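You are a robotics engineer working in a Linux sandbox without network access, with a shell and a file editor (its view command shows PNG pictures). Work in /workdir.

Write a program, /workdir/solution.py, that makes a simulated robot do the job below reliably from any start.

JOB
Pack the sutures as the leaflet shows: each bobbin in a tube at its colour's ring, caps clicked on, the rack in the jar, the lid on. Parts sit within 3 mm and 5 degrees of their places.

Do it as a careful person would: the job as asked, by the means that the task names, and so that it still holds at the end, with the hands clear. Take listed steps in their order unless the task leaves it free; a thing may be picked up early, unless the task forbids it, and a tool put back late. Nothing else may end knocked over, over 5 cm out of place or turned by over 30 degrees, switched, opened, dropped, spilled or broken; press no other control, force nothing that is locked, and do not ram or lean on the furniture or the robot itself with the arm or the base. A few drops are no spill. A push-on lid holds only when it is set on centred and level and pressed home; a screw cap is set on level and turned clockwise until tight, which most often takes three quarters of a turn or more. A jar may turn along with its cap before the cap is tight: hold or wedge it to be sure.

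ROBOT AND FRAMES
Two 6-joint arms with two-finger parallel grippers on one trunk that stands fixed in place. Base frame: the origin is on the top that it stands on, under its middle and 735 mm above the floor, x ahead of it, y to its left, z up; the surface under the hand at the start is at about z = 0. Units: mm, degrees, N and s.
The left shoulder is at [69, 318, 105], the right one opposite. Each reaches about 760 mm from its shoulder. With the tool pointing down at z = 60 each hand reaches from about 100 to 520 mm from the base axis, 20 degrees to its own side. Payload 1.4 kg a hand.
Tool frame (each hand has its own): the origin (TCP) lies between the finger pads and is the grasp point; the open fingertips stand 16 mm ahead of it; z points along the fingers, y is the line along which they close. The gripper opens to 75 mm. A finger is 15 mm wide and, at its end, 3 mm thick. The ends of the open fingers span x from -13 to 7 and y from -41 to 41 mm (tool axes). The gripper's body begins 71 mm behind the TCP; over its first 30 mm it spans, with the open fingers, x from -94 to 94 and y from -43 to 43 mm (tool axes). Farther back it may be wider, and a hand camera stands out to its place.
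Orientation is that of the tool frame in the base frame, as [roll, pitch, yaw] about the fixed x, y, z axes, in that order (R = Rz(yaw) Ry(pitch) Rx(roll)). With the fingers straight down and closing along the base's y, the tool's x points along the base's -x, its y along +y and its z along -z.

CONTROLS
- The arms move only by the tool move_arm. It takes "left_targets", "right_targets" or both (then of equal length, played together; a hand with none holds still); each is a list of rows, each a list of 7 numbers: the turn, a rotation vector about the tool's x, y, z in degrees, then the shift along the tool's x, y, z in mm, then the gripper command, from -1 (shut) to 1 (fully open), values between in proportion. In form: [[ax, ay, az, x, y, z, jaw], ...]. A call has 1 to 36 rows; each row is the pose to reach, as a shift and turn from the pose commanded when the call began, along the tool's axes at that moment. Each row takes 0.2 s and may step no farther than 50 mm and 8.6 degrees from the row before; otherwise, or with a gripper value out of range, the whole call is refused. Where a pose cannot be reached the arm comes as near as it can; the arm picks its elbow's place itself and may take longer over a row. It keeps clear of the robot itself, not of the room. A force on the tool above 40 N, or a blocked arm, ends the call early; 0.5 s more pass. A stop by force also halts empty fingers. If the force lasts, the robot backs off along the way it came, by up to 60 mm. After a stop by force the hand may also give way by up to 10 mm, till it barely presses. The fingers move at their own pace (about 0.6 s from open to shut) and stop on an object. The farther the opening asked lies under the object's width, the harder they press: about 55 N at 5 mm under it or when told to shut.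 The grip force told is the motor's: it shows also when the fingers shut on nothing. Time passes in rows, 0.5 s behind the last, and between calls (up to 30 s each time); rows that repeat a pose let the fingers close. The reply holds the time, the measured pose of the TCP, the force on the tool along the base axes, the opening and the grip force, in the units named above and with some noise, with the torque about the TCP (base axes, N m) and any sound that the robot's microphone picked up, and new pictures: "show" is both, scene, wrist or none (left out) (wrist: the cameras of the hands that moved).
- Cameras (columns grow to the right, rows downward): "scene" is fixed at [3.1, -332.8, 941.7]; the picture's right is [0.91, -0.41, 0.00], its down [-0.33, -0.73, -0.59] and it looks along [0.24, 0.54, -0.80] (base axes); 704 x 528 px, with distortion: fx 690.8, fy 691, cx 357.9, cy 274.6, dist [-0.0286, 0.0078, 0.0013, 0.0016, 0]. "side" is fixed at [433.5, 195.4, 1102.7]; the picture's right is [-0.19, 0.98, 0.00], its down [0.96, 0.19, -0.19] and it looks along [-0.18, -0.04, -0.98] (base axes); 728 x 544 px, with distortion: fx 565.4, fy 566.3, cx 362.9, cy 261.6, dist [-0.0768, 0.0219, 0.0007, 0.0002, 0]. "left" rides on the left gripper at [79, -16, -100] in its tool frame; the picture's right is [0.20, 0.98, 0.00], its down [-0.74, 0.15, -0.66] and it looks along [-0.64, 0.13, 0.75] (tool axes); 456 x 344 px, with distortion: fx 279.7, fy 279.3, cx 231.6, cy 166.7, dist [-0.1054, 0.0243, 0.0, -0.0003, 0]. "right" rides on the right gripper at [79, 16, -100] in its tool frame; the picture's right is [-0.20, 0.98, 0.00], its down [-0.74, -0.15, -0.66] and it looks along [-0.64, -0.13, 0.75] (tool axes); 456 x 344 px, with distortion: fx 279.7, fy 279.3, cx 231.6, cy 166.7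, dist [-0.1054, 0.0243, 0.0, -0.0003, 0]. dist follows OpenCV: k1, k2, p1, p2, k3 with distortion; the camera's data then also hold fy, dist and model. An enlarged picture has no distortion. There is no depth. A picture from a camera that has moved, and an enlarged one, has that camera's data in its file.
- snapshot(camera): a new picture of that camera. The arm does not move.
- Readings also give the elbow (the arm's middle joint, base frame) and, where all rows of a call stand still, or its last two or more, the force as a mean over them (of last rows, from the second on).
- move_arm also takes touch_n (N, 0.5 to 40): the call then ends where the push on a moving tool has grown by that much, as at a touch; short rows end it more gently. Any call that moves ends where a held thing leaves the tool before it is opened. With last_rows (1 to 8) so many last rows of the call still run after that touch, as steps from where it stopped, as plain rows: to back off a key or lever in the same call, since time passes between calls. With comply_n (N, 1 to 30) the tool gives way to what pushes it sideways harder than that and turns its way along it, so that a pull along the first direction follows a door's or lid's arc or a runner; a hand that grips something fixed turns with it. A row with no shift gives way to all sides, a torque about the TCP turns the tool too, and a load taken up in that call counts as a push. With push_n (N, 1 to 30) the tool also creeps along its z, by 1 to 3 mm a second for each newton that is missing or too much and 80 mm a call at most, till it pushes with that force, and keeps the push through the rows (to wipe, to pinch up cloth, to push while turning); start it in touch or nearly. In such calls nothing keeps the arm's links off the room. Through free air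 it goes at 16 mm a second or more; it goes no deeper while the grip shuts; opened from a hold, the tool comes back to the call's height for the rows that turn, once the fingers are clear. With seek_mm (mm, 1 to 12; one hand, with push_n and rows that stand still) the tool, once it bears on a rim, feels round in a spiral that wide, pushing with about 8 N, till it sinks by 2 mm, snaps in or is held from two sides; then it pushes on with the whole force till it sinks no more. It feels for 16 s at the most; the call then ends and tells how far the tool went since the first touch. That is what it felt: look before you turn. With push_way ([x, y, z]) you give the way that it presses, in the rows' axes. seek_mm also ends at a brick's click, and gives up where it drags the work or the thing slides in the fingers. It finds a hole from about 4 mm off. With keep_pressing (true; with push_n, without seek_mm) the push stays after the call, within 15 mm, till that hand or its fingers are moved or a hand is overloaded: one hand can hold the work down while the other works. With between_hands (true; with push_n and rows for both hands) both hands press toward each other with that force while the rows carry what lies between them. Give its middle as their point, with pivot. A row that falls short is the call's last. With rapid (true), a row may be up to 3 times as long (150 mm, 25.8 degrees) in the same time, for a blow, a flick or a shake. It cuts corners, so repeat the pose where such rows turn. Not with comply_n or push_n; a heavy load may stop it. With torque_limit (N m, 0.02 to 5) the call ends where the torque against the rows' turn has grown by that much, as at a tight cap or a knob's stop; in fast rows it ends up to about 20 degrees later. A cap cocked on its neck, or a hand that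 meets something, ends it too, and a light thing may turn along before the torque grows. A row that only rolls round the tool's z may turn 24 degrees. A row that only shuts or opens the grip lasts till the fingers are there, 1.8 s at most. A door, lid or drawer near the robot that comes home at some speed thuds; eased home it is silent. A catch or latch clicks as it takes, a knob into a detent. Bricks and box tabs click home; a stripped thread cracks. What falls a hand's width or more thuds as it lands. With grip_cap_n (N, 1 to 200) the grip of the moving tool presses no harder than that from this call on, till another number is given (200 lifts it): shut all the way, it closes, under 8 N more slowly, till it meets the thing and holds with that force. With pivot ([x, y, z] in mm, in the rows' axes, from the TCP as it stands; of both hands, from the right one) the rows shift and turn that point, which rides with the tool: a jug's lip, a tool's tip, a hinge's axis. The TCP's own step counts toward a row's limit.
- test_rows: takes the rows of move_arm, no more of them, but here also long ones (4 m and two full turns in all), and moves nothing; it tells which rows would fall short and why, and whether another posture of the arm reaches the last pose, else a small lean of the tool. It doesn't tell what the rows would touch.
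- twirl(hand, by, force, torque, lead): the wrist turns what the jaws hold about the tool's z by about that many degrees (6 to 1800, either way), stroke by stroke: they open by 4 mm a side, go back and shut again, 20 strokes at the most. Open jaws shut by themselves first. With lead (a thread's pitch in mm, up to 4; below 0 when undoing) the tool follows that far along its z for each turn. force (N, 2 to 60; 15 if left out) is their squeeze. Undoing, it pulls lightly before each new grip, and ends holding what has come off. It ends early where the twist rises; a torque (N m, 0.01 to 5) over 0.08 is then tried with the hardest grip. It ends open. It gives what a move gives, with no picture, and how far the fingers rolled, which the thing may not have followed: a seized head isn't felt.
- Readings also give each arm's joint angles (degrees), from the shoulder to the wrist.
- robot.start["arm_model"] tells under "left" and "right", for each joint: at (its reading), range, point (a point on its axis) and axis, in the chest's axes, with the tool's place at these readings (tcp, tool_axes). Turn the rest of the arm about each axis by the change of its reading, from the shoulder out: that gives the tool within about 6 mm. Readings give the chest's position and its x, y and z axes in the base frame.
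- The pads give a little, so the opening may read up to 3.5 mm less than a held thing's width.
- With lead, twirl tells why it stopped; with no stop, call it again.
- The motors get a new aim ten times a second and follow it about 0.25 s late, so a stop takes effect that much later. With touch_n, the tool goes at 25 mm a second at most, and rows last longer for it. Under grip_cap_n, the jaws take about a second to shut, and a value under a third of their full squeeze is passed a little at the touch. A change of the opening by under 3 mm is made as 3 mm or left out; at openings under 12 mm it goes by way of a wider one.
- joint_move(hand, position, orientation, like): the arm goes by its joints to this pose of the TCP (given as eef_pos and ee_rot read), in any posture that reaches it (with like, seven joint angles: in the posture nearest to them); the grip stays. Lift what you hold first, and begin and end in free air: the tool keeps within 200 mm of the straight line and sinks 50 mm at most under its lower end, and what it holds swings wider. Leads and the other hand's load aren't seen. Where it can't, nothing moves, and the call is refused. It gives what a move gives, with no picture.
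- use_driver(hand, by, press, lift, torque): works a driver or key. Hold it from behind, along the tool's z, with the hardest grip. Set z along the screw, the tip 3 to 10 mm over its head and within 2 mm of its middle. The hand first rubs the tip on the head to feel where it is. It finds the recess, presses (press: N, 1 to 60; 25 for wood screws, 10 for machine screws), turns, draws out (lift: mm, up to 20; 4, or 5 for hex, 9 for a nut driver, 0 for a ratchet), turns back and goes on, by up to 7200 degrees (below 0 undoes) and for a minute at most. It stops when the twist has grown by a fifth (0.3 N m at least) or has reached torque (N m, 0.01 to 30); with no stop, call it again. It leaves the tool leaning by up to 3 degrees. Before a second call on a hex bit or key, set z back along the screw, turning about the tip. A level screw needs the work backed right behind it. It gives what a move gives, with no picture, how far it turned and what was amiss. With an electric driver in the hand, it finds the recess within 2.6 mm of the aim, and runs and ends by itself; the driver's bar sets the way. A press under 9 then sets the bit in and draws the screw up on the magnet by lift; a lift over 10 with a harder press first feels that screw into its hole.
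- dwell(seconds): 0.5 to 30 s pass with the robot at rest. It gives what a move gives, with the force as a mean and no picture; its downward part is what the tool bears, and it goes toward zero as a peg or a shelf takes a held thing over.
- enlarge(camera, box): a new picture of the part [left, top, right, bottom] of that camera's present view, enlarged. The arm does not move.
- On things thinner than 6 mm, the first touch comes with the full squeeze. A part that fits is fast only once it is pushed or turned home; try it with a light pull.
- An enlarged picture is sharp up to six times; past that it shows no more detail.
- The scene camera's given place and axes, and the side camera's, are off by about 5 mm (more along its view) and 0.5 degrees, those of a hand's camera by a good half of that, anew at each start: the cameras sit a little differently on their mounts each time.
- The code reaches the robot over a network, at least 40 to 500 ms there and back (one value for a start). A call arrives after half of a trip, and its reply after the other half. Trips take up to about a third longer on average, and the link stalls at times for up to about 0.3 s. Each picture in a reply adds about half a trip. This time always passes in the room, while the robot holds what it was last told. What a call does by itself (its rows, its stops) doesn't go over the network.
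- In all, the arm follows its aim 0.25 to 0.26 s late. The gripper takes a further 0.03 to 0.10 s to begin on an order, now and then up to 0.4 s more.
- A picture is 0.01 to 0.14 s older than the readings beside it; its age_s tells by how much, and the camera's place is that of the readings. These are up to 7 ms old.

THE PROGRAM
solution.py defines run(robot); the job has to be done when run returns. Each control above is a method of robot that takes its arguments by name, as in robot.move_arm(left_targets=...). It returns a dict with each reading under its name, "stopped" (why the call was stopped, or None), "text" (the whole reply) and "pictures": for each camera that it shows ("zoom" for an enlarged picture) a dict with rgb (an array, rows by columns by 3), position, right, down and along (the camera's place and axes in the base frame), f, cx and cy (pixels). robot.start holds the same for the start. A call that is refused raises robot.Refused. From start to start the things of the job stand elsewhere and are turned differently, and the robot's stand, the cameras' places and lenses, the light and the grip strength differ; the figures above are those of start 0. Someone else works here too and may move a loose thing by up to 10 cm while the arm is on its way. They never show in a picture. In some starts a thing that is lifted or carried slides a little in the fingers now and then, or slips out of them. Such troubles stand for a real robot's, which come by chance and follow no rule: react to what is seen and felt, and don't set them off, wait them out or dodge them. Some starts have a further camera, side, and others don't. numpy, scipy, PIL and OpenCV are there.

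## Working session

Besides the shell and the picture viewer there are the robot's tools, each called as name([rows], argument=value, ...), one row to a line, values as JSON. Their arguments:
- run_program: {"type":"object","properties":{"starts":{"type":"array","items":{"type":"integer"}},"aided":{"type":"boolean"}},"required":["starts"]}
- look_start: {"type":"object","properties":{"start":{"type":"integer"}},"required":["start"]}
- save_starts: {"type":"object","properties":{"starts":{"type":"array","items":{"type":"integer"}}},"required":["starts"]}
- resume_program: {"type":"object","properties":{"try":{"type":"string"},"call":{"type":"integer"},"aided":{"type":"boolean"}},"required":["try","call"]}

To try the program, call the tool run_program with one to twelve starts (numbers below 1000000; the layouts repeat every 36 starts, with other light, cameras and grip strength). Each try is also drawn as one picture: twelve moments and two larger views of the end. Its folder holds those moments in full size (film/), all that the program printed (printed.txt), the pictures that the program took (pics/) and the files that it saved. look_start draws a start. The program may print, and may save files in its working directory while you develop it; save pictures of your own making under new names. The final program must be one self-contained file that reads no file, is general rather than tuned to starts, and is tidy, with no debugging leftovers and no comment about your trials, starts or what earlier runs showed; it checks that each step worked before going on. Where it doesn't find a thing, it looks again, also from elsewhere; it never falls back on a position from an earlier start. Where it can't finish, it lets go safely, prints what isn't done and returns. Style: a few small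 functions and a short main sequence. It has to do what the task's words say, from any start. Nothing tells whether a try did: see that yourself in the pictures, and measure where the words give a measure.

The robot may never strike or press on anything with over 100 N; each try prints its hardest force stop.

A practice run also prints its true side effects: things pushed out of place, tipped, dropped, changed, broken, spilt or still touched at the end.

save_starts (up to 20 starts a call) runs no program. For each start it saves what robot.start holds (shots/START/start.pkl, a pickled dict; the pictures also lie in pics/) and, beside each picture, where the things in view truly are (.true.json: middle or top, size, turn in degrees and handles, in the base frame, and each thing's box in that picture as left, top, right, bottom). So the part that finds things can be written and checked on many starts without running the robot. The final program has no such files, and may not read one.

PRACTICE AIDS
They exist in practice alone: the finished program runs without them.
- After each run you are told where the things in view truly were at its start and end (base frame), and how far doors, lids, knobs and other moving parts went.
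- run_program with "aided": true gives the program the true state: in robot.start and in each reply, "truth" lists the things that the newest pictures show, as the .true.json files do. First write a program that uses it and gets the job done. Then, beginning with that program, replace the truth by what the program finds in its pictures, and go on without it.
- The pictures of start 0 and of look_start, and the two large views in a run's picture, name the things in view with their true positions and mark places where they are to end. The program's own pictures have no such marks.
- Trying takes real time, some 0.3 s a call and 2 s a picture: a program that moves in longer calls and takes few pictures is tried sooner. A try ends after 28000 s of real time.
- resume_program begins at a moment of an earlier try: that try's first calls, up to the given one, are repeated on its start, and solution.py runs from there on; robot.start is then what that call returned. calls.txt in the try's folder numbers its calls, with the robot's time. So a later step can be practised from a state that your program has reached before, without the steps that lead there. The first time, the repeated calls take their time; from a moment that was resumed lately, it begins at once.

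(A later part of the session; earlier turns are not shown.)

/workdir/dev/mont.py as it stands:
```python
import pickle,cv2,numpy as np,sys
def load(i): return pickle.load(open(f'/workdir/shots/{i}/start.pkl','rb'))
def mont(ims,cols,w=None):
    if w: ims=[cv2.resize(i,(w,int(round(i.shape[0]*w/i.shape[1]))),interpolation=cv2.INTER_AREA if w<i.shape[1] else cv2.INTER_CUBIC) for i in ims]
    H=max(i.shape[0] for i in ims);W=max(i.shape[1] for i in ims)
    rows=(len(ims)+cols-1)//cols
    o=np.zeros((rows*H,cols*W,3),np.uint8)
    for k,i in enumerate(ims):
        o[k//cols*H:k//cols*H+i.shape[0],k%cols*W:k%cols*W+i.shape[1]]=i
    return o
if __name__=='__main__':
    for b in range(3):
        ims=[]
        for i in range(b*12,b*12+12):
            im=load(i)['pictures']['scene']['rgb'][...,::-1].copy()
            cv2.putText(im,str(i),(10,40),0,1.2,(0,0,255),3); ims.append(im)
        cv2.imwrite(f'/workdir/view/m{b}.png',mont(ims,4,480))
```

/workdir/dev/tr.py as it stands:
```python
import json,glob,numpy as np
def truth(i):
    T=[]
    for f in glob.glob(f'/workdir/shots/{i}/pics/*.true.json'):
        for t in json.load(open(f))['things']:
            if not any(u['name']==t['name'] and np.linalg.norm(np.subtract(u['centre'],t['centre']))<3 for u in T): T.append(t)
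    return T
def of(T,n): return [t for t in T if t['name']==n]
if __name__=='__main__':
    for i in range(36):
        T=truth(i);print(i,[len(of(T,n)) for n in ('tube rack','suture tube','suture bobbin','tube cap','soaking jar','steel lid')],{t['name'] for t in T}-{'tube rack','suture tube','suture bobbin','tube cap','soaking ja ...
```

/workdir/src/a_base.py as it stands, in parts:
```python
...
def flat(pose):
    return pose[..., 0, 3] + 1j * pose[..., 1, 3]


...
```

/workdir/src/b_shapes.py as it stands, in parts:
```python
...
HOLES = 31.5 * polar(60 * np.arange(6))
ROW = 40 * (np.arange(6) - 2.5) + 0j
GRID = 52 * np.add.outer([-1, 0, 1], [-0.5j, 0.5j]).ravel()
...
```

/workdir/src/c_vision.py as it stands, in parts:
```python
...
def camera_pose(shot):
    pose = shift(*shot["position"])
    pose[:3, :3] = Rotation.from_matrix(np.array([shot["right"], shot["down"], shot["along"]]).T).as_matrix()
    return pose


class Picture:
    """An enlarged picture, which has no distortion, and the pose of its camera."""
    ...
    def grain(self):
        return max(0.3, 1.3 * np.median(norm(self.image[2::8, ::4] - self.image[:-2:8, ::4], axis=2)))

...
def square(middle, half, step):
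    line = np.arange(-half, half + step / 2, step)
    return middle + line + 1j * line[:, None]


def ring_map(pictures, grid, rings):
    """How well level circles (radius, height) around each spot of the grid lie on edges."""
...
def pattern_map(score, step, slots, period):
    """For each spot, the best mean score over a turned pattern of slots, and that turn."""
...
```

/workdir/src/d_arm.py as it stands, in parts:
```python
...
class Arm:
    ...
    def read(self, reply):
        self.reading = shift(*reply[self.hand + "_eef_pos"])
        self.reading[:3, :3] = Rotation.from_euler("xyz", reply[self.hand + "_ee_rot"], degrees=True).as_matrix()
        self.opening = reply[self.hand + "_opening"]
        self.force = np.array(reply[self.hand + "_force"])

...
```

View /workdir/view/a.png

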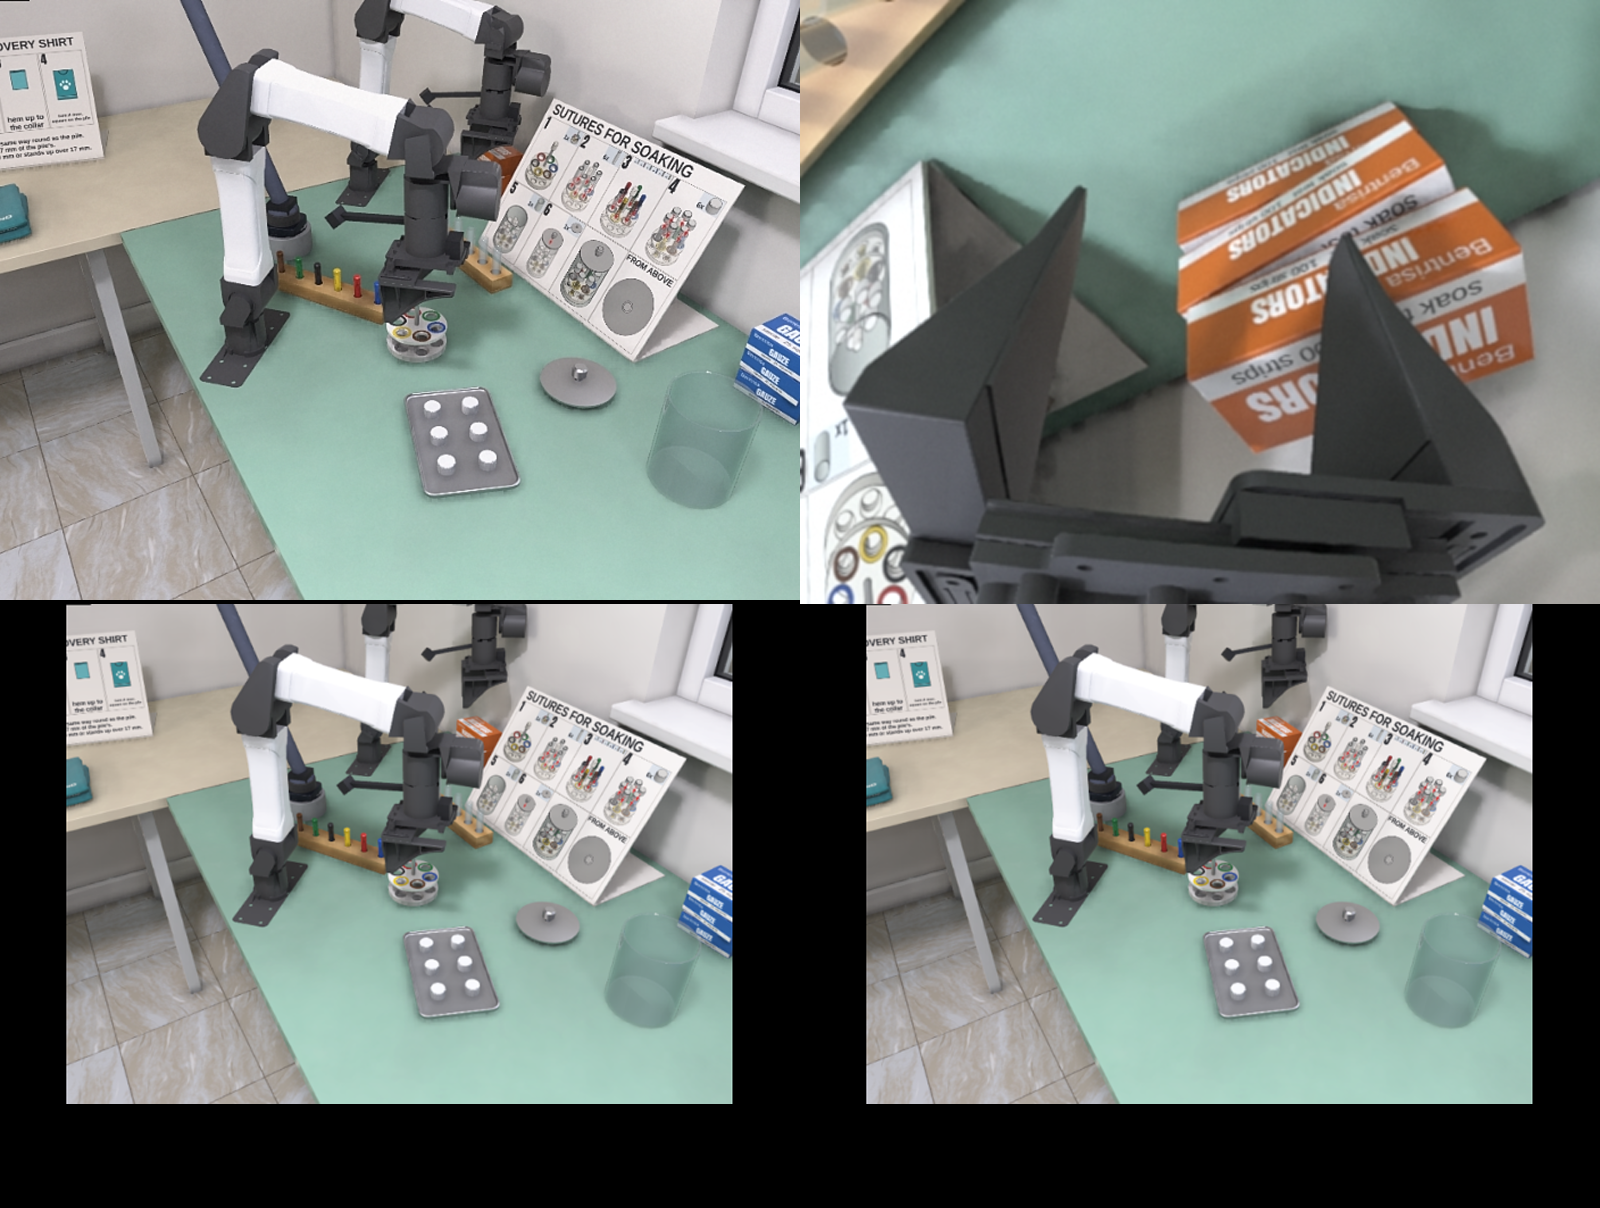

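```bash
cd /workdir
cat > dev/lib.py <<'EOF'
import glob,sys,pickle,time
sys.path.insert(0,'/workdir/dev')
exec(''.join(open(f).read() for f in sorted(glob.glob('/workdir/src/[a-z]_*.py'))))
from mont import mont,load
from tr import truth,of
np.set_printoptions(precision=2,suppress=True,linewidth=190)
EOF
cd dev; python - <<'EOF'
from lib import *
T=pickle.load(open('/workdir/runs/009_start0/tests.pkl','rb'))
import collections,re
print(collections.Counter(re.sub(r'[-\d.]+','N',r['text'])[:260] for _,r in T).most_common(8))
print(T[0][1].keys())
EOF
```

```text
[('every row is in reach', 297), ("left hand would fall short: row N (row N: the arm would meet the robot's body; short by N mm and N degrees; no clear posture reaches the last pose from here; it does with the tool turned by [N, N, N] degrees about the base axes)", 58), ("left hand would fall short: row N (row N: the arm would meet the robot's body; short by N mm and N degrees; no clear posture reaches the last pose from here)", 42), ("left hand would fall short: row N (row N: the arm would meet the robot's body; short by N mm and N degrees; another posture of the arm reaches the last pose)", 3)]
dict_keys(['stopped', 'text', 'every row is in reach'])
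```

```bash
cd /workdir/dev; cat > d2.py <<'EOF'
from lib import *
M={'tube rack':(HOLES,[(14.5,40)],60),'suture tube':(ROW,[(9.5,28),(8,77)],180),'suture bobbin':(ROW,[(6.5,26),(5.7,64)],180),'tube cap':(GRID,[(11,19)],180),'soaking jar':(None,[(52,134),(51,3)],0),'steel lid':(None,[(55,11),(10.5,36)],0)}
t0=time.time()
for i in (0,4,10,12,18,28,30):
    F=pickle.load(open(f'/workdir/runs/009_start{i}/fixed.pkl','rb'));T=truth(i)
    for c in F:
      for mode,sl in(('full',slice(0,1)),('tile',slice(1,5))):
        P=[Picture(s,camera_pose(s)) for s in F[c][sl]];o=f'{i:2} {c:5} {mode} g{P[0].grain():.1f}'
        G=square(400+50j,600,1.5)[:,130:-130][:540+260]
        for n,(slots,rings,per) in M.items():
            S=ring_map(P,G,rings)
            if slots is not None: S,Y=pattern_map(S,1.5,slots,per)
            t=np.array([x['centre'][:2] for x in of(T,n)]).mean(0);o+=' |'
            for _ in range(3):
                k=S.argmax();g=G.flat[k];o+=f" {S.flat[k]:.2f}{'*' if abs(g-complex(*t))<(90 if n=='tube cap' else 45) else ' '}";S=np.where(abs(G-g)<110,-1,S)
        print(o,flush=True)
print(time.time()-t0)
EOF
python d2.py
```

```text
Traceback (most recent call last):
  File "/workdir/dev/d2.py", line 12, in <module>
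    if slots is not None: S,Y=pattern_map(S,1.5,slots,per)
                              ~~~~~~~~~~~^^^^^^^^^^^^^^^^^
  File "<string>", line 288, in pattern_map
ValueError: operands could not be broadcast together with shapes (800,542) (800,553) 
```

```bash
cd /workdir && ls src dev runs && wc -l src/*.py && cat build.sh && cat dev/lib.py
```

```text
dev:
d1.py
d2.py
exp_lib.py
f1.py
f2.py
f3.py
fitlib.py
g1.py
g2.pkl
g2.py
g3.py
g4.py
g5.py
g6.pkl
g6.py
g7.py
g8.py
g9.py
kin.py
kin0.py
kin_part.py
lib.py
mont.py
tr.py
x1.py

runs:
003_start0
004_start0
005_start0
005_start1
005_start2
005_start7
006_start1
008_start13
008_start2
008_start24
008_start6
009_start0
009_start10
009_start12
009_start18
009_start26
009_start28
009_start30
009_start4

src:
a_base.py
b_shapes.py
c_vision.py
d_arm.py
  129 src/a_base.py
   57 src/b_shapes.py
  107 src/c_vision.py
  122 src/d_arm.py
  415 total
#!/bin/bash
# usage: build.sh [extra files appended after the program]
cd /workdir; cat src/[a-z]_*.py "$@" > solution.py; python -c "import ast;ast.parse(open('/workdir/solution.py').read())"; wc -l solution.py
import glob,sys,pickle,time
sys.path.insert(0,'/workdir/dev')
exec(''.join(open(f).read() for f in sorted(glob.glob('/workdir/src/[a-z]_*.py'))))
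from mont import mont,load
from tr import truth,of
np.set_printoptions(precision=2,suppress=True,linewidth=190)
```

```bash
cd /workdir && cat src/a_base.py src/b_shapes.py
```

```text
"""Packs the sutures: tubes into the rack, bobbins by ring colour, caps on, rack into the jar, lid on.

Lengths are in mm and angles in degrees. Poses are 4 x 4 matrices; points of the table plane and of
pictures are complex numbers.
"""
from dataclasses import dataclass

import cv2
import numpy as np
from numpy.linalg import inv, norm
from scipy.ndimage import maximum_filter
from scipy.optimize import least_squares, linear_sum_assignment
from scipy.signal import fftconvolve
from scipy.spatial.transform import Rotation


class Trouble(Exception):
    """A step has not worked."""


# ---------------------------------------------------------------- geometry

def shift(x=0.0, y=0.0, z=0.0):
    pose = np.tile(np.eye(4), np.broadcast(x, y, z).shape + (1, 1))
    pose[..., 0, 3], pose[..., 1, 3], pose[..., 2, 3] = x, y, z
    return pose


def spin(axis, angle):
    i, j = (axis + 1) % 3, (axis + 2) % 3
    pose = np.tile(np.eye(4), np.shape(angle) + (1, 1))
    pose[..., i, i] = pose[..., j, j] = np.cos(np.radians(angle))
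    pose[..., j, i] = np.sin(np.radians(angle))
    pose[..., i, j] = -pose[..., j, i]
    return pose


def to_pose(motion):
    """The pose of a shift and a rotation vector."""
    pose = shift(*motion[:3])
    pose[:3, :3] = cv2.Rodrigues(np.radians(motion[3:]))[0]
    return pose


def to_motion(pose):
    return np.concatenate([pose[..., :3, 3], Rotation.from_matrix(pose[..., :3, :3]).as_rotvec(degrees=True)], -1)


def displaced(pose, motion):
    """The pose shifted, and turned about its own origin, in the outer frame's axes."""
    origin = shift(*pose[:3, 3])
    return origin @ to_pose(motion) @ inv(origin) @ pose


def transform(pose, points):
    return points @ np.swapaxes(pose[..., :3, :3], -1, -2) + pose[..., None, :3, 3]


def polar(angle):
    return np.exp(1j * np.radians(angle))


def flat(pose):
    return pose[..., 0, 3] + 1j * pose[..., 1, 3]


def space(spots, z):
    return np.stack(np.broadcast_arrays(np.real(spots), np.imag(spots), z), -1)


def standing(spot, z=0.0, yaw=0.0):
    return shift(np.real(spot), np.imag(spot), z) @ spin(2, yaw)


def leaning(azimuth, tilt):
    """A hand whose fingers point down and lean toward the azimuth, with its camera behind them."""
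    return spin(2, azimuth) @ spin(1, 180 - np.asarray(tilt))


# ---------------------------------------------------------------- the arm's links

LINKS = ((2, (20, 0, 0)), (1, (0, 0, 264)), (1, (-60, 0, 245)), (1, (0, 0, 74)), (0, (0, 0, 0)), (2, (44, 0, 166.3)))
LOWEST = np.array([-140, -85, 24, -88, -88, -118])
HIGHEST = np.array([140, 115, 170, 88, 88, 118])
HOME = np.array([0, 25, 80, 75, 0, 0])


def forward(joints):
    pose = np.eye(4)
    for (axis, link), angle in zip(LINKS, np.moveaxis(joints, -1, 0)):
        pose = pose @ spin(axis, angle) @ shift(*link)
    return pose


def inverse(pose):
    """The joint angles for a tool pose; beyond reach the elbow comes out straight."""
    wrist = pose[..., :3, 3] - pose[..., :3, :3] @ LINKS[5][1]
    swing = np.degrees(np.arctan2(wrist[..., 1], wrist[..., 0]))
    hand = spin(2, -swing) @ pose
    pitch = np.arctan2(-hand[..., 0, 2], -hand[..., 2, 2]) + np.pi
    line = wrist[..., 2] + 1j * (np.hypot(wrist[..., 0], wrist[..., 1]) - 20) - 74 * np.exp(1j * pitch)
    upper, fore = 264, 245 - 60j
    bend = np.arccos(np.clip((abs(line) ** 2 - upper ** 2 - abs(fore) ** 2) / (2 * upper * abs(fore)), -1, 1))
    shoulder = np.angle(line / (upper + abs(fore) * np.exp(1j * bend)))
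    elbow = bend - np.angle(fore)
    return np.degrees(np.stack([np.radians(swing), shoulder, elbow, pitch - shoulder - elbow,
                                np.arcsin(np.clip(-hand[..., 1, 2], -1, 1)),
                                np.arctan2(hand[..., 1, 0], hand[..., 1, 1])], -1))


def hand_spheres(opening):
    """Spheres (x, y, z, radius) in the tool frame that outline the fingers, the hand and its camera."""
    z = np.r_[16:-56:-4.0]
    back = np.interp(-z, [-16, 40, 53], [-5, -55, -88])
    thickness = np.interp(-z, [-16, 10, 50], [3, 7, 27])
    fingers = [np.c_[x + 0 * z, side * (opening / 2 + out) + 0 * z, z, 0 * z]
               for x in (7, back) for side in (1, -1) for out in (0, thickness)]
    body = [(x, y, -82, 22) for x in (0, -38, -75) for y in (-30, 30)] + [(-44, 0, z, 42) for z in (-120, -170)]
    return np.vstack(fingers + body + [(20, 0, -115, 16), (50, 0, -112, 20), (82, 8, -104, 24), (82, -8, -104, 24)])


def clearance(poses, spheres, posts):
    """How far the spheres, carried to each pose, stay from upright cylinders (spot, radius, top)."""
    points = transform(poses, spheres[:, :3])[..., None, :]
    spot, radius, top = np.array(posts).T
    beside = abs(points[..., 0] + 1j * points[..., 1] - spot) - radius.real
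    return (np.maximum(beside, points[..., 2] - top.real).min(-1) - spheres[:, 3]).min(-1)


# ---------------------------------------------------------------- the things

WHOLE, NEAR, FAR = (-180, 180), (-80, 80), (100, 260)
HOLES = 31.5 * polar(60 * np.arange(6))
ROW = 40 * (np.arange(6) - 2.5) + 0j
GRID = 52 * np.add.outer([-1, 0, 1], [-0.5j, 0.5j]).ravel()


@dataclass(frozen=True, eq=False)
class Shape:
    """A round thing, described from the middle of its foot."""
    name: str
    rings: tuple            # circular edges: (spot, radius, height, arc as seen from the camera)
    walls: tuple = ()       # upright walls: (radius, from height, to height)
    radius: float = 0.0     # where it is gripped
    top: float = 0.0
    grip: float = 0.0       # height of the tool's origin in the grip

    def outline(self, eye):
        """Points on the edges that an eye at this place sees, and the edges' directions."""
        view = complex(eye[0], eye[1])
        points, directions = [], []
        for spot, radius, z, (first, last) in self.rings:
            count = int(np.clip(radius * 4, 16, 90) * (last - first) / 360)
            around = polar(np.angle(view - spot, deg=True) + np.linspace(first, last, count))
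            points.append(space(spot + radius * around, z))
            directions.append(space(1j * around, 0))
        for radius, low, high in self.walls:
            z = np.linspace(low, high, int(np.clip((high - low) / 1.5, 4, 30)))
            for side in (1, -1):
                angle = np.angle(view) + side * np.arccos(min(1, radius / abs(view)))
                points.append(space(radius * np.exp(1j * angle), z))
                directions.append(space(0 * z, 1))
        return np.vstack(points), np.vstack(directions)


TUBE = Shape("tube", ((0, 8.5, 72, WHOLE), (0, 7.0, 72, WHOLE)), ((8.5, 40, 70),), 8.5, 72, 68)
BOBBIN = Shape("bobbin", ((0, 4.5, 60, WHOLE), (0, 6, 58.5, FAR)), ((6, 30, 57),), 6, 60, 58)
CAP = Shape("cap", ((0, 11, 15, WHOLE), (0, 11, 0, NEAR)), ((11, 1, 14),), 11, 16, 16)
RACK = Shape("rack", tuple((spot, radius, 40, WHOLE) for spot in HOLES for radius in (14.55, 10.4)),
             (), 8, 118, 114)
LID = Shape("lid", ((0, 55, 11, WHOLE), (0, 8, 38, WHOLE)), ((11, 23, 34),), 11, 38, 33)
JAR = Shape("jar", ((0, 53.3, 134, WHOLE), (0, 50.7, 134, WHOLE), (0, 50.7, 3.5, WHOLE)),
            ((53.3, 10, 125), (50.7, 10, 125)), 53.3, 134)


class Fingers:
    """The open fingers' edges in the tool frame."""
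    EDGES = (((6.2, 40.67, 13), (6.2, 43.7, -4), 12), ((6.35, 44.45, -10), (6.3, 49.25, -22), 10),
             ((-8, 37.2, 11.5), (-28.3, 38, -11), 14), ((6.9, 38.5, 14.4), (6.9, 39.7, 14.4), 3))

    def outline(self, eye):
        lines = [np.linspace(*edge) * [1, side, 1] for edge in self.EDGES for side in (1, -1)]
        directions = np.vstack([np.gradient(line, axis=0) for line in lines])
        return np.vstack(lines), directions / norm(directions, axis=1, keepdims=True)
```

```bash
cd /workdir && cat src/c_vision.py src/d_arm.py
```

```text
# ---------------------------------------------------------------- seeing

def camera_pose(shot):
    pose = shift(*shot["position"])
    pose[:3, :3] = Rotation.from_matrix(np.array([shot["right"], shot["down"], shot["along"]]).T).as_matrix()
    return pose


class Picture:
    """An enlarged picture, which has no distortion, and the pose of its camera."""

    def __init__(self, shot, camera):
        self.shot, self.camera = shot, camera
        self.image = cv2.GaussianBlur(np.sqrt(128 * shot["rgb"].astype(np.float32)), (0, 0), 0.7)

    def seen_from(self, frame):
        return Picture(self.shot, inv(frame) @ self.camera)

    def project(self, points):
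        x, y, z = np.moveaxis((points - self.camera[:3, 3]) @ self.camera[:3, :3], -1, 0)
        return (x + 1j * y) / np.maximum(z, 1) * self.shot["f"] + complex(self.shot["cx"], self.shot["cy"])

    def shows(self, at):
        height, width = self.image.shape[:2]
        return (at.real > 2) & (at.imag > 2) & (at.real < width - 3) & (at.imag < height - 3)

    def sample(self, at, blur=0.0):
        image = cv2.GaussianBlur(self.image, (0, 0), blur) if blur else self.image
        return cv2.remap(image, np.float32(at.real), np.float32(at.imag), cv2.INTER_LINEAR,
                         borderMode=cv2.BORDER_REPLICATE)

    def edges(self, at, normal, reach):
        """Offsets along each normal, and for each how surely an edge lies there (0 to 1)."""
        offsets = np.arange(-reach - 1.5, reach + 1.6, 0.5)
        level = sum(self.sample(at[:, None] + normal[:, None] * (offsets + 1j * aside)) for aside in range(-2, 3)) / 5
        slope = norm(level[:, 4:] - level[:, :-4], axis=2)
        middle = slope[:, 1:-1]
        peaks = (middle >= slope[:, :-2]) & (middle > slope[:, 2:]) & self.shows(at)[:, None]
        return offsets[3:-3], peaks * middle ** 4 / (middle ** 4 + (2.5 * self.grain()) ** 4)

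    def grain(self):
        return max(0.3, 1.3 * np.median(norm(self.image[2::8, ::4] - self.image[:-2:8, ::4], axis=2)))

    def edge_field(self, grid, z):
        """Edge directions, as doubled angles, in a view from above of the level z."""
        at = self.project(space(grid, z))
        middle = len(at) // 2
        top = self.sample(at, min(2, 0.3 * abs(np.diff(at[middle])[middle])))
        tensor = ((cv2.Sobel(top, -1, 1, 0) + 1j * cv2.Sobel(top, -1, 0, 1)) ** 2).sum(2) / 64
        return tensor / (abs(tensor) + self.grain() ** 2) * self.shows(at)


def fit(picture, shape, start, spread, widths=(4, 2.5, 1.5, 1, 1)):
    """Move a pose till the shape's outline lies on edges. Returns it with the share of outline found.

    The spread tells how far it may be off in x, y, z and in the turns about them.
    """
    motion, prior = np.zeros(6), np.diag(1 / np.square(spread))
    for width in widths:
        pose = displaced(start, motion)
        points, directions = shape.outline((inv(pose) @ picture.camera)[:3, 3])
        at = picture.project(transform(pose, points))
        normal = 1j * np.exp(1j * np.angle(picture.project(transform(pose, points + 0.1 * directions)) - at))
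        nearby = np.array([displaced(start, motion + step) for step in 0.01 * np.eye(6)])
        slopes = ((picture.project(transform(nearby, points)) - at) / normal).real.T / 0.01
        offsets, sureness = picture.edges(at, normal, round(3 * width))
        step = np.zeros(6)
        for _ in range(5):
            share = sureness * np.exp(-0.5 * ((offsets - (slopes @ step)[:, None]) / width) ** 2)
            total = share.sum(1) + 1e-9
            weighted = slopes.T * total / (total + 0.3) / (2 * width) ** 2
            step = np.linalg.solve(weighted @ slopes + prior, weighted @ (share @ offsets / total) - prior @ motion)
        motion += step
    return displaced(start, motion), share.max(1).sum() / max(picture.shows(at).sum(), 0.6 * len(at))


def square(middle, half, step):
    line = np.arange(-half, half + step / 2, step)
    return middle + line + 1j * line[:, None]


def ring_map(pictures, grid, rings):
    """How well level circles (radius, height) around each spot of the grid lie on edges."""
    step = abs(grid[0, 1] - grid[0, 0])
    total = 0
    for radius, z in rings:
        cover = sum(picture.shows(picture.project(space(grid, z))) for picture in pictures)
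        edge_field = sum(picture.edge_field(grid, z) for picture in pictures) / np.maximum(cover, 1)
        around = square(0, step * np.ceil(radius / step + 2), step)
        weight = np.exp(-0.5 * ((abs(around) - radius) / (0.6 * step)) ** 2)
        total += radius * fftconvolve(edge_field, weight / weight.sum() * np.exp(-2j * np.angle(around)), "same").real
    return total / sum(radius for radius, _ in rings)


def pattern_map(score, step, slots, period):
    """For each spot, the best mean score over a turned pattern of slots, and that turn."""
    pad = int(abs(slots).max() / step) + 2
    padded = np.pad(maximum_filter(score, 2), pad).astype(np.float32)
    best, yaws = np.full(score.shape, -1, np.float32), np.zeros(score.shape)
    for yaw in np.arange(0, period, 57 * step / abs(slots).max()):
        corners = np.round(slots * polar(yaw) / step + 0.5 + 0.5j) + pad * (1 + 1j)
        mean = sum(padded[int(at.imag):, int(at.real):][:len(score), :len(score)] for at in corners) / len(slots)
        yaws[mean > best] = yaw
        best = np.maximum(best, mean)
    return best, yaws


# ---------------------------------------------------------------- moving

OPEN = 75.0
SAFE_HEIGHT = 155.0     # over everything on the table
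ERROR_SPREAD = np.array([0.7, 0.5, 0.5, 3, 2, 2.5] + [2, 2, 1, 0.15, 0.4, 0.01] + [0.7, 0.4, 0.7, 0.35, 0.35, 0.35])


def enlarge(robot, camera, target=None, half=0.0, pose=None):
    """An undistorted picture of the whole view, or of what lies within half of a target."""
    lens = robot.start["pictures"][camera]
    size = np.array(lens["rgb"].shape[1::-1])
    box = np.r_[0, 0, size]
    if target is not None:
        local = inv(pose) @ np.r_[target, 1]
        ray = local[:2] / max(local[2], 1)
        middle = lens["f"] * ray * (1 + lens["dist"][0] * min(1, ray @ ray)) + [lens["cx"], lens["cy"]]
        extent = size * np.clip(lens["f"] * half / max(local[2], 1) / size[1], 1 / 12, 1 / 2)
        middle = np.clip(middle, extent, size - extent)
        box = np.r_[middle - extent, middle + extent]
    return robot.enlarge(camera=camera, box=[float(edge) for edge in box])["pictures"]["zoom"]


class Arm:
    """One arm, commanded in true poses: a model of its joint and camera errors corrects the readings."""

    def __init__(self, robot, hand):
        self.robot, self.hand = robot, hand
        self.base = shift(60, 300 if hand == "left" else -300, 105)
        self.jaw, self.load = OPEN, None
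        self.read(robot.start)
        self.told_mount = inv(self.reading) @ camera_pose(robot.start["pictures"][hand])
        self.finger_mount = self.told_mount
        self.assume(np.zeros(len(ERROR_SPREAD)))

    def assume(self, errors):
        """Take these joint offsets, this error of the base (as seen at home) and this of the camera."""
        self.offsets = errors[:6]
        told, true = (shift(*forward(HOME + offsets)[:3, 3]) for offsets in (0, self.offsets))
        self.frame = self.base @ told @ to_pose(errors[6:12] + [0, 0, 0, 0, -0.7, 0]) @ inv(true)
        self.mount = to_pose(errors[12:]) @ self.finger_mount

    def read(self, reply):
        self.reading = shift(*reply[self.hand + "_eef_pos"])
        self.reading[:3, :3] = Rotation.from_euler("xyz", reply[self.hand + "_ee_rot"], degrees=True).as_matrix()
        self.opening = reply[self.hand + "_opening"]
        self.force = np.array(reply[self.hand + "_force"])

    def true(self, reading):
        return self.frame @ forward(inverse(inv(self.base) @ reading) + self.offsets)

    @property
    def pose(self):
        return self.true(self.reading)

    def joints(self, poses):
        return inverse(inv(self.frame) @ poses) - self.offsets

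    def leeway(self, poses):
        """How far the joints stay from their limits."""
        joints = self.joints(poses)
        return np.minimum(joints - LOWEST, HIGHEST - joints).min(-1)

    def look(self, target=None, half=0.0):
        shot = enlarge(self.robot, self.hand, target, half, self.pose @ self.mount)
        self.reading = camera_pose(shot) @ inv(self.told_mount)
        return Picture(shot, self.pose @ self.mount)

    def line(self, start, end, count=30):
        motion = to_motion(inv(start) @ end)
        poses = np.array([start @ to_pose(share * motion) for share in np.linspace(0, 1, count)])
        return np.clip(self.joints(poses), LOWEST + 1, HIGHEST - 1)

    def play(self, legs, step, **options):
        """Follow legs of joint angles, resting after each. Returns the last reply."""
        poses = []
        for leg in legs:
            leg = self.base @ forward(leg)
            motions = to_motion(inv(leg[:-1]) @ leg[1:])
            effort = np.r_[0, np.cumsum(np.maximum(norm(motions[:, :3], axis=1) / step, norm(motions[:, 3:], axis=1) / 7))]
            for mark in np.linspace(0, effort[-1], int(effort[-1]) + 2)[1:]:
                i, share = divmod(min(np.interp(mark, effort, np.arange(len(leg))), len(motions) - 1e-6), 1)
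                poses.append(leg[int(i)] @ to_pose(share * motions[int(i)]))
            poses.append(poses[-1])
        for first in range(0, len(poses), 36):
            motions = to_motion(inv(self.reading) @ poses[first:first + 36])
            rows = [[*motion[3:], *motion[:3], 2 * self.jaw / OPEN - 1] for motion in motions.tolist()]
            reply = self.robot.move_arm(**{self.hand + "_targets": rows}, **options)
            self.read(reply)
            if reply["stopped"]:
                break
        return reply

    def glide(self, goal, step=12, **options):
        return self.play([self.line(self.pose, goal)], step, **options)

    def settle(self, goal, tolerance=0.35):
        """Go straight to a pose and work off what the joints' friction leaves."""
        for _ in range(6):
            reply = self.glide(goal)
            if reply["stopped"]:
                raise Trouble(reply["stopped"])
            if abs(flat(self.pose) - flat(goal)) < tolerance and abs(self.pose[2, 3] - goal[2, 3]) < 3 * tolerance:
                break

    def travel(self, goal):
        """Go up, over and down."""
        height = SAFE_HEIGHT + (self.load.shape.grip if self.load else 16)
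        up, down = (self.line(end, shift(z=max(0, height - end[2, 3])) @ end) for end in (self.pose, goal))
        reply = self.play([up, np.linspace(up[-1], down[-1], 40), down[::-1]], 30 if self.load else 40)
        if reply["stopped"]:
            raise Trouble(reply["stopped"])

    def set_jaw(self, opening, **options):
        self.jaw = opening
        rows = [[0, 0, 0, 0, 0, 0, 2 * opening / OPEN - 1]]
        self.read(self.robot.move_arm(**{self.hand + "_targets": rows}, **options))

    def park(self):
        side = np.sign(self.base[1, 3])
        self.travel(self.base @ forward(np.array([70 * side, -15, 75, 85, 0, 0])))
```

```bash
cd /workdir && cat dev/d2.py; cat dev/x1.py; cat dev/tr.py dev/mont.py; cat dev/g7.py; ls runs/009_start0 runs/009_start0/pics | head -40
```

```text
from lib import *
M={'tube rack':(HOLES,[(14.5,40)],60),'suture tube':(ROW,[(9.5,28),(8,77)],180),'suture bobbin':(ROW,[(6.5,26),(5.7,64)],180),'tube cap':(GRID,[(11,19)],180),'soaking jar':(None,[(52,134),(51,3)],0),'steel lid':(None,[(55,11),(10.5,36)],0)}
t0=time.time()
for i in (0,4,10,12,18,28,30):
    F=pickle.load(open(f'/workdir/runs/009_start{i}/fixed.pkl','rb'));T=truth(i)
    for c in F:
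      for mode,sl in(('full',slice(0,1)),('tile',slice(1,5))):
        P=[Picture(s,camera_pose(s)) for s in F[c][sl]];o=f'{i:2} {c:5} {mode} g{P[0].grain():.1f}'
        G=square(400+50j,600,1.5)[:,130:-130][:540+260]
        for n,(slots,rings,per) in M.items():
            S=ring_map(P,G,rings)
            if slots is not None: S,Y=pattern_map(S,1.5,slots,per)
            t=np.array([x['centre'][:2] for x in of(T,n)]).mean(0);o+=' |'
            for _ in range(3):
                k=S.argmax();g=G.flat[k];o+=f" {S.flat[k]:.2f}{'*' if abs(g-complex(*t))<(90 if n=='tube cap' else 45) else ' '}";S=np.where(abs(G-g)<110,-1,S)
        print(o,flush=True)
print(time.time()-t0)
import pickle
def run(robot):
    rng=np.random.default_rng(0);out=[]
    arm=Arm(robot,'left');arm.park();Arm(robot,'right').park()
    pics={}
    for c in ('scene','side'):
        if c not in robot.start['pictures']: continue
        H,W=robot.start['pictures'][c]['rgb'].shape[:2]
        pics[c]=[robot.enlarge(camera=c,box=[0,0,W,H])['pictures']['zoom']]+[robot.enlarge(camera=c,box=[x*W,y*H,(x+.53)*W,(y+.53)*H])['pictures']['zoom'] for x in (0,.47) for y in (0,.47)]
    pickle.dump(pics,open('fixed.pkl','wb'))
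    if abs(robot.start['left_eef_pos'][1]-626.3)>1: return
    arm.travel(arm.frame@forward(np.array([0,5,85,70,0,0.])))
    while len(out)<400:
        r=rng.uniform(70,260);a=rng.uniform(-70,70)
        T=standing(60+300j+r*polar(a),rng.uniform(15,150))@leaning(a+rng.uniform(-100,100),rng.uniform(-15,45))
        if arm.leeway(T)<0: continue
        m=to_motion(inv(arm.reading)@T).tolist()
        rep=robot.test_rows(left_targets=[[*m[3:],*m[:3],1]])
        out.append((T,{k:v for k,v in rep.items() if k!='pictures'}))
    pickle.dump(out,open('tests.pkl','wb'))
import json,glob,numpy as np
def truth(i):
    T=[]
    for f in glob.glob(f'/workdir/shots/{i}/pics/*.true.json'):
        for t in json.load(open(f))['things']:
            if not any(u['name']==t['name'] and np.linalg.norm(np.subtract(u['centre'],t['centre']))<3 for u in T): T.append(t)
    return T
def of(T,n): return [t for t in T if t['name']==n]
if __name__=='__main__':
    for i in range(36):
        T=truth(i);print(i,[len(of(T,n)) for n in ('tube rack','suture tube','suture bobbin','tube cap','soaking jar','steel lid')],{t['name'] for t in T}-{'tube rack','suture tube','suture bobbin','tube cap','soaking jar','steel lid'})
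import pickle,cv2,numpy as np,sys
def load(i): return pickle.load(open(f'/workdir/shots/{i}/start.pkl','rb'))
def mont(ims,cols,w=None):
    if w: ims=[cv2.resize(i,(w,int(round(i.shape[0]*w/i.shape[1]))),interpolation=cv2.INTER_AREA if w<i.shape[1] else cv2.INTER_CUBIC) for i in ims]
    H=max(i.shape[0] for i in ims);W=max(i.shape[1] for i in ims)
    rows=(len(ims)+cols-1)//cols
    o=np.zeros((rows*H,cols*W,3),np.uint8)
    for k,i in enumerate(ims):
        o[k//cols*H:k//cols*H+i.shape[0],k%cols*W:k%cols*W+i.shape[1]]=i
    return o
if __name__=='__main__':
    for b in range(3):
        ims=[]
        for i in range(b*12,b*12+12):
            im=load(i)['pictures']['scene']['rgb'][...,::-1].copy()
            cv2.putText(im,str(i),(10,40),0,1.2,(0,0,255),3); ims.append(im)
        cv2.imwrite(f'/workdir/view/m{b}.png',mont(ims,4,480))
import sys; sys.path.insert(0,'/workdir/dev')
from fitlib import *; from kin import *
from scipy.optimize import least_squares
np.set_printoptions(precision=2,suppress=True,linewidth=190)
TR={2:(280,105,-29),6:(286,120,163),13:(311,179,130),24:(356,-237,-45)}
out=pickle.load(open('/workdir/dev/g6.pkl','rb'))
def chain(hand,q):
    R=Rz(q[0]);p=BASE[hand]+R@[20,0,0];J=[(BASE[hand],np.array([0,0,1.])),(p,R[:,1])]
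    R=R@Ry(q[1]);p=p+R@[0,0,264];J.append((p,R[:,1]))
    R=R@Ry(q[2]);p=p+R@[-60,0,245];J.append((p,R[:,1]))
    R=R@Ry(q[3]);p=p+R@[0,0,74];J.append((p,R[:,0]))
    R=R@Rx(q[4]);J.append((p,R[:,2]));R=R@Rz(q[5]);t=p+R@[44,0,166.3]
    return J,t,R
def grav(hand,q):
    J,t,R=chain(hand,q)
    ms=[((J[1][0]+J[2][0])/2,1.3,1),((J[2][0]+J[3][0])/2,1.0,2),((J[3][0]+J[4][0])/2,.45,3),(J[4][0]+R@[0,0,20],.4,4),(t+R@[-35,0,-85],.7,5)]
    return np.array([sum(np.cross(c-J[j][0],[0,0,-9.81e-3*m])@J[j][1] for c,m,k in ms if k>=j) for j in range(6)])
def data(st,hand):
    D=[];prev=None
    for mv,p,y,f,sd in out[st]:
        if mv['hand']!=hand: continue
        q=canon_q(hand,mv['r'][hand+'_joint angles']);pr=np.array(mv['r'][hand+'_eef_pos']);Rr=Rot.from_euler('xyz',mv['r'][hand+'_ee_rot'],degrees=True).as_matrix()
        dq=np.zeros(6) if prev is None else np.sign(q-prev);prev=q
        if f<.8: continue
        D.append(dict(q=q,pr=pr,Rr=Rr,t=Rr.T@(y[:3]-pr),Q=Rr.T@rot(y[3:6]),g=grav(hand,q),dq=dq))
    return D
SIG=dict(off=[5]*6,cam=[6]*3,camr=[.6]*3,rack=[.35,.35,.2],yaw=[.35],flex=[1e-4]+[.3]*5,back=[.3]*6,btilt=[2,2],bpos=[10]*3,gain=[.02]*6,scale=[.03],foc=[.02])
def solve(st,hand,keys,show=False,sig={}):
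    D=data(st,hand);c0=np.array([*TR[st][:2],40.]);S={**SIG,**sig}
    def un(x):
        P={k:np.zeros(len(v)) for k,v in S.items()};i=0
        for k in keys: n=len(S[k]);P[k]=x[i:i+n]*S[k];i+=n
        return P
    def res(x):
        P=un(x);o=[]
        for d in D:
            q=d['q'];p0,R0=fk(hand,q);p1,R1=fk(hand,q+P['off']+P['flex']*d['g']+P['back']*d['dq']+P['gain']*q)
            B=rot(np.radians([*P['btilt'],0]));p1=BASE[hand]+B@(p1-BASE[hand])+P['bpos'];R1=B@R1
            d=dict(d);cc=np.array([79,-16 if hand=='left' else 16,-100]);al=np.array([-.64,.13 if hand=='left' else -.13,.75]);v=d['t']-cc;d['t']=cc+v*(1+P['scale'])+al*(v@al)*P['foc']
            Rt=R1@R0.T@d['Rr'];pt=d['pr']+p1-p0
            e=pt+Rt@(d['t']+P['cam'])-c0-P['rack'];w=np.degrees(rv(Rt@rot(np.radians(P['camr']))@d['Q']@Rz(-P['yaw'][0])))
            # camera rotation about camera centre
            e=e+Rt@np.cross(np.radians(P['camr']),d['t']-[79,-16 if hand=='left' else 16,-100])
            o+=[*(e/.5),*(w/.12)]
        return np.r_[o,x]
    n=sum(len(S[k]) for k in keys)
    s=least_squares(res,np.zeros(n));r=s.fun[:-n].reshape(-1,6)*([.5]*3+[.12]*3)
    sd=np.sqrt(np.diag(np.linalg.inv(s.jac.T@s.jac)))
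    print(st,hand,len(D),'rms',np.sqrt((r**2).mean(0)),' '.join(f'{k}{un(s.x)[k]}' for k in keys))
    if show:
        print('   sd',' '.join(f'{k}{un(sd)[k]}' for k in keys))
    if show>1:
        for d,e in zip(D,r): print(d['q'].round(0),d['dq'],d['g'],e)
if __name__=='__main__':
  for keys in (['off','cam','camr','rack','yaw'],['off','cam','camr','rack','yaw','back'],['off','cam','camr','rack','yaw','flex'],['off','cam','camr','rack','yaw','flex','back']):
    print(keys)
    for st in TR:
        for h in ('left','right'): solve(st,h,keys)
runs/009_start0:
calls.txt
film
film.png
fixed.pkl
pics
printed.txt
solution.py
tests.pkl

runs/009_start0/pics:
000_left.json
000_left.png
000_right.json
000_right.png
000_scene.json
000_scene.png
000_side.json
000_side.png
004_zoom.json
004_zoom.png
005_zoom.json
005_zoom.png
006_zoom.json
006_zoom.png
007_zoom.json
007_zoom.png
008_zoom.json
008_zoom.png
009_zoom.json
009_zoom.png
010_zoom.json
010_zoom.png
011_zoom.json
011_zoom.png
012_zoom.json
012_zoom.png
013_zoom.json
013_zoom.png
```

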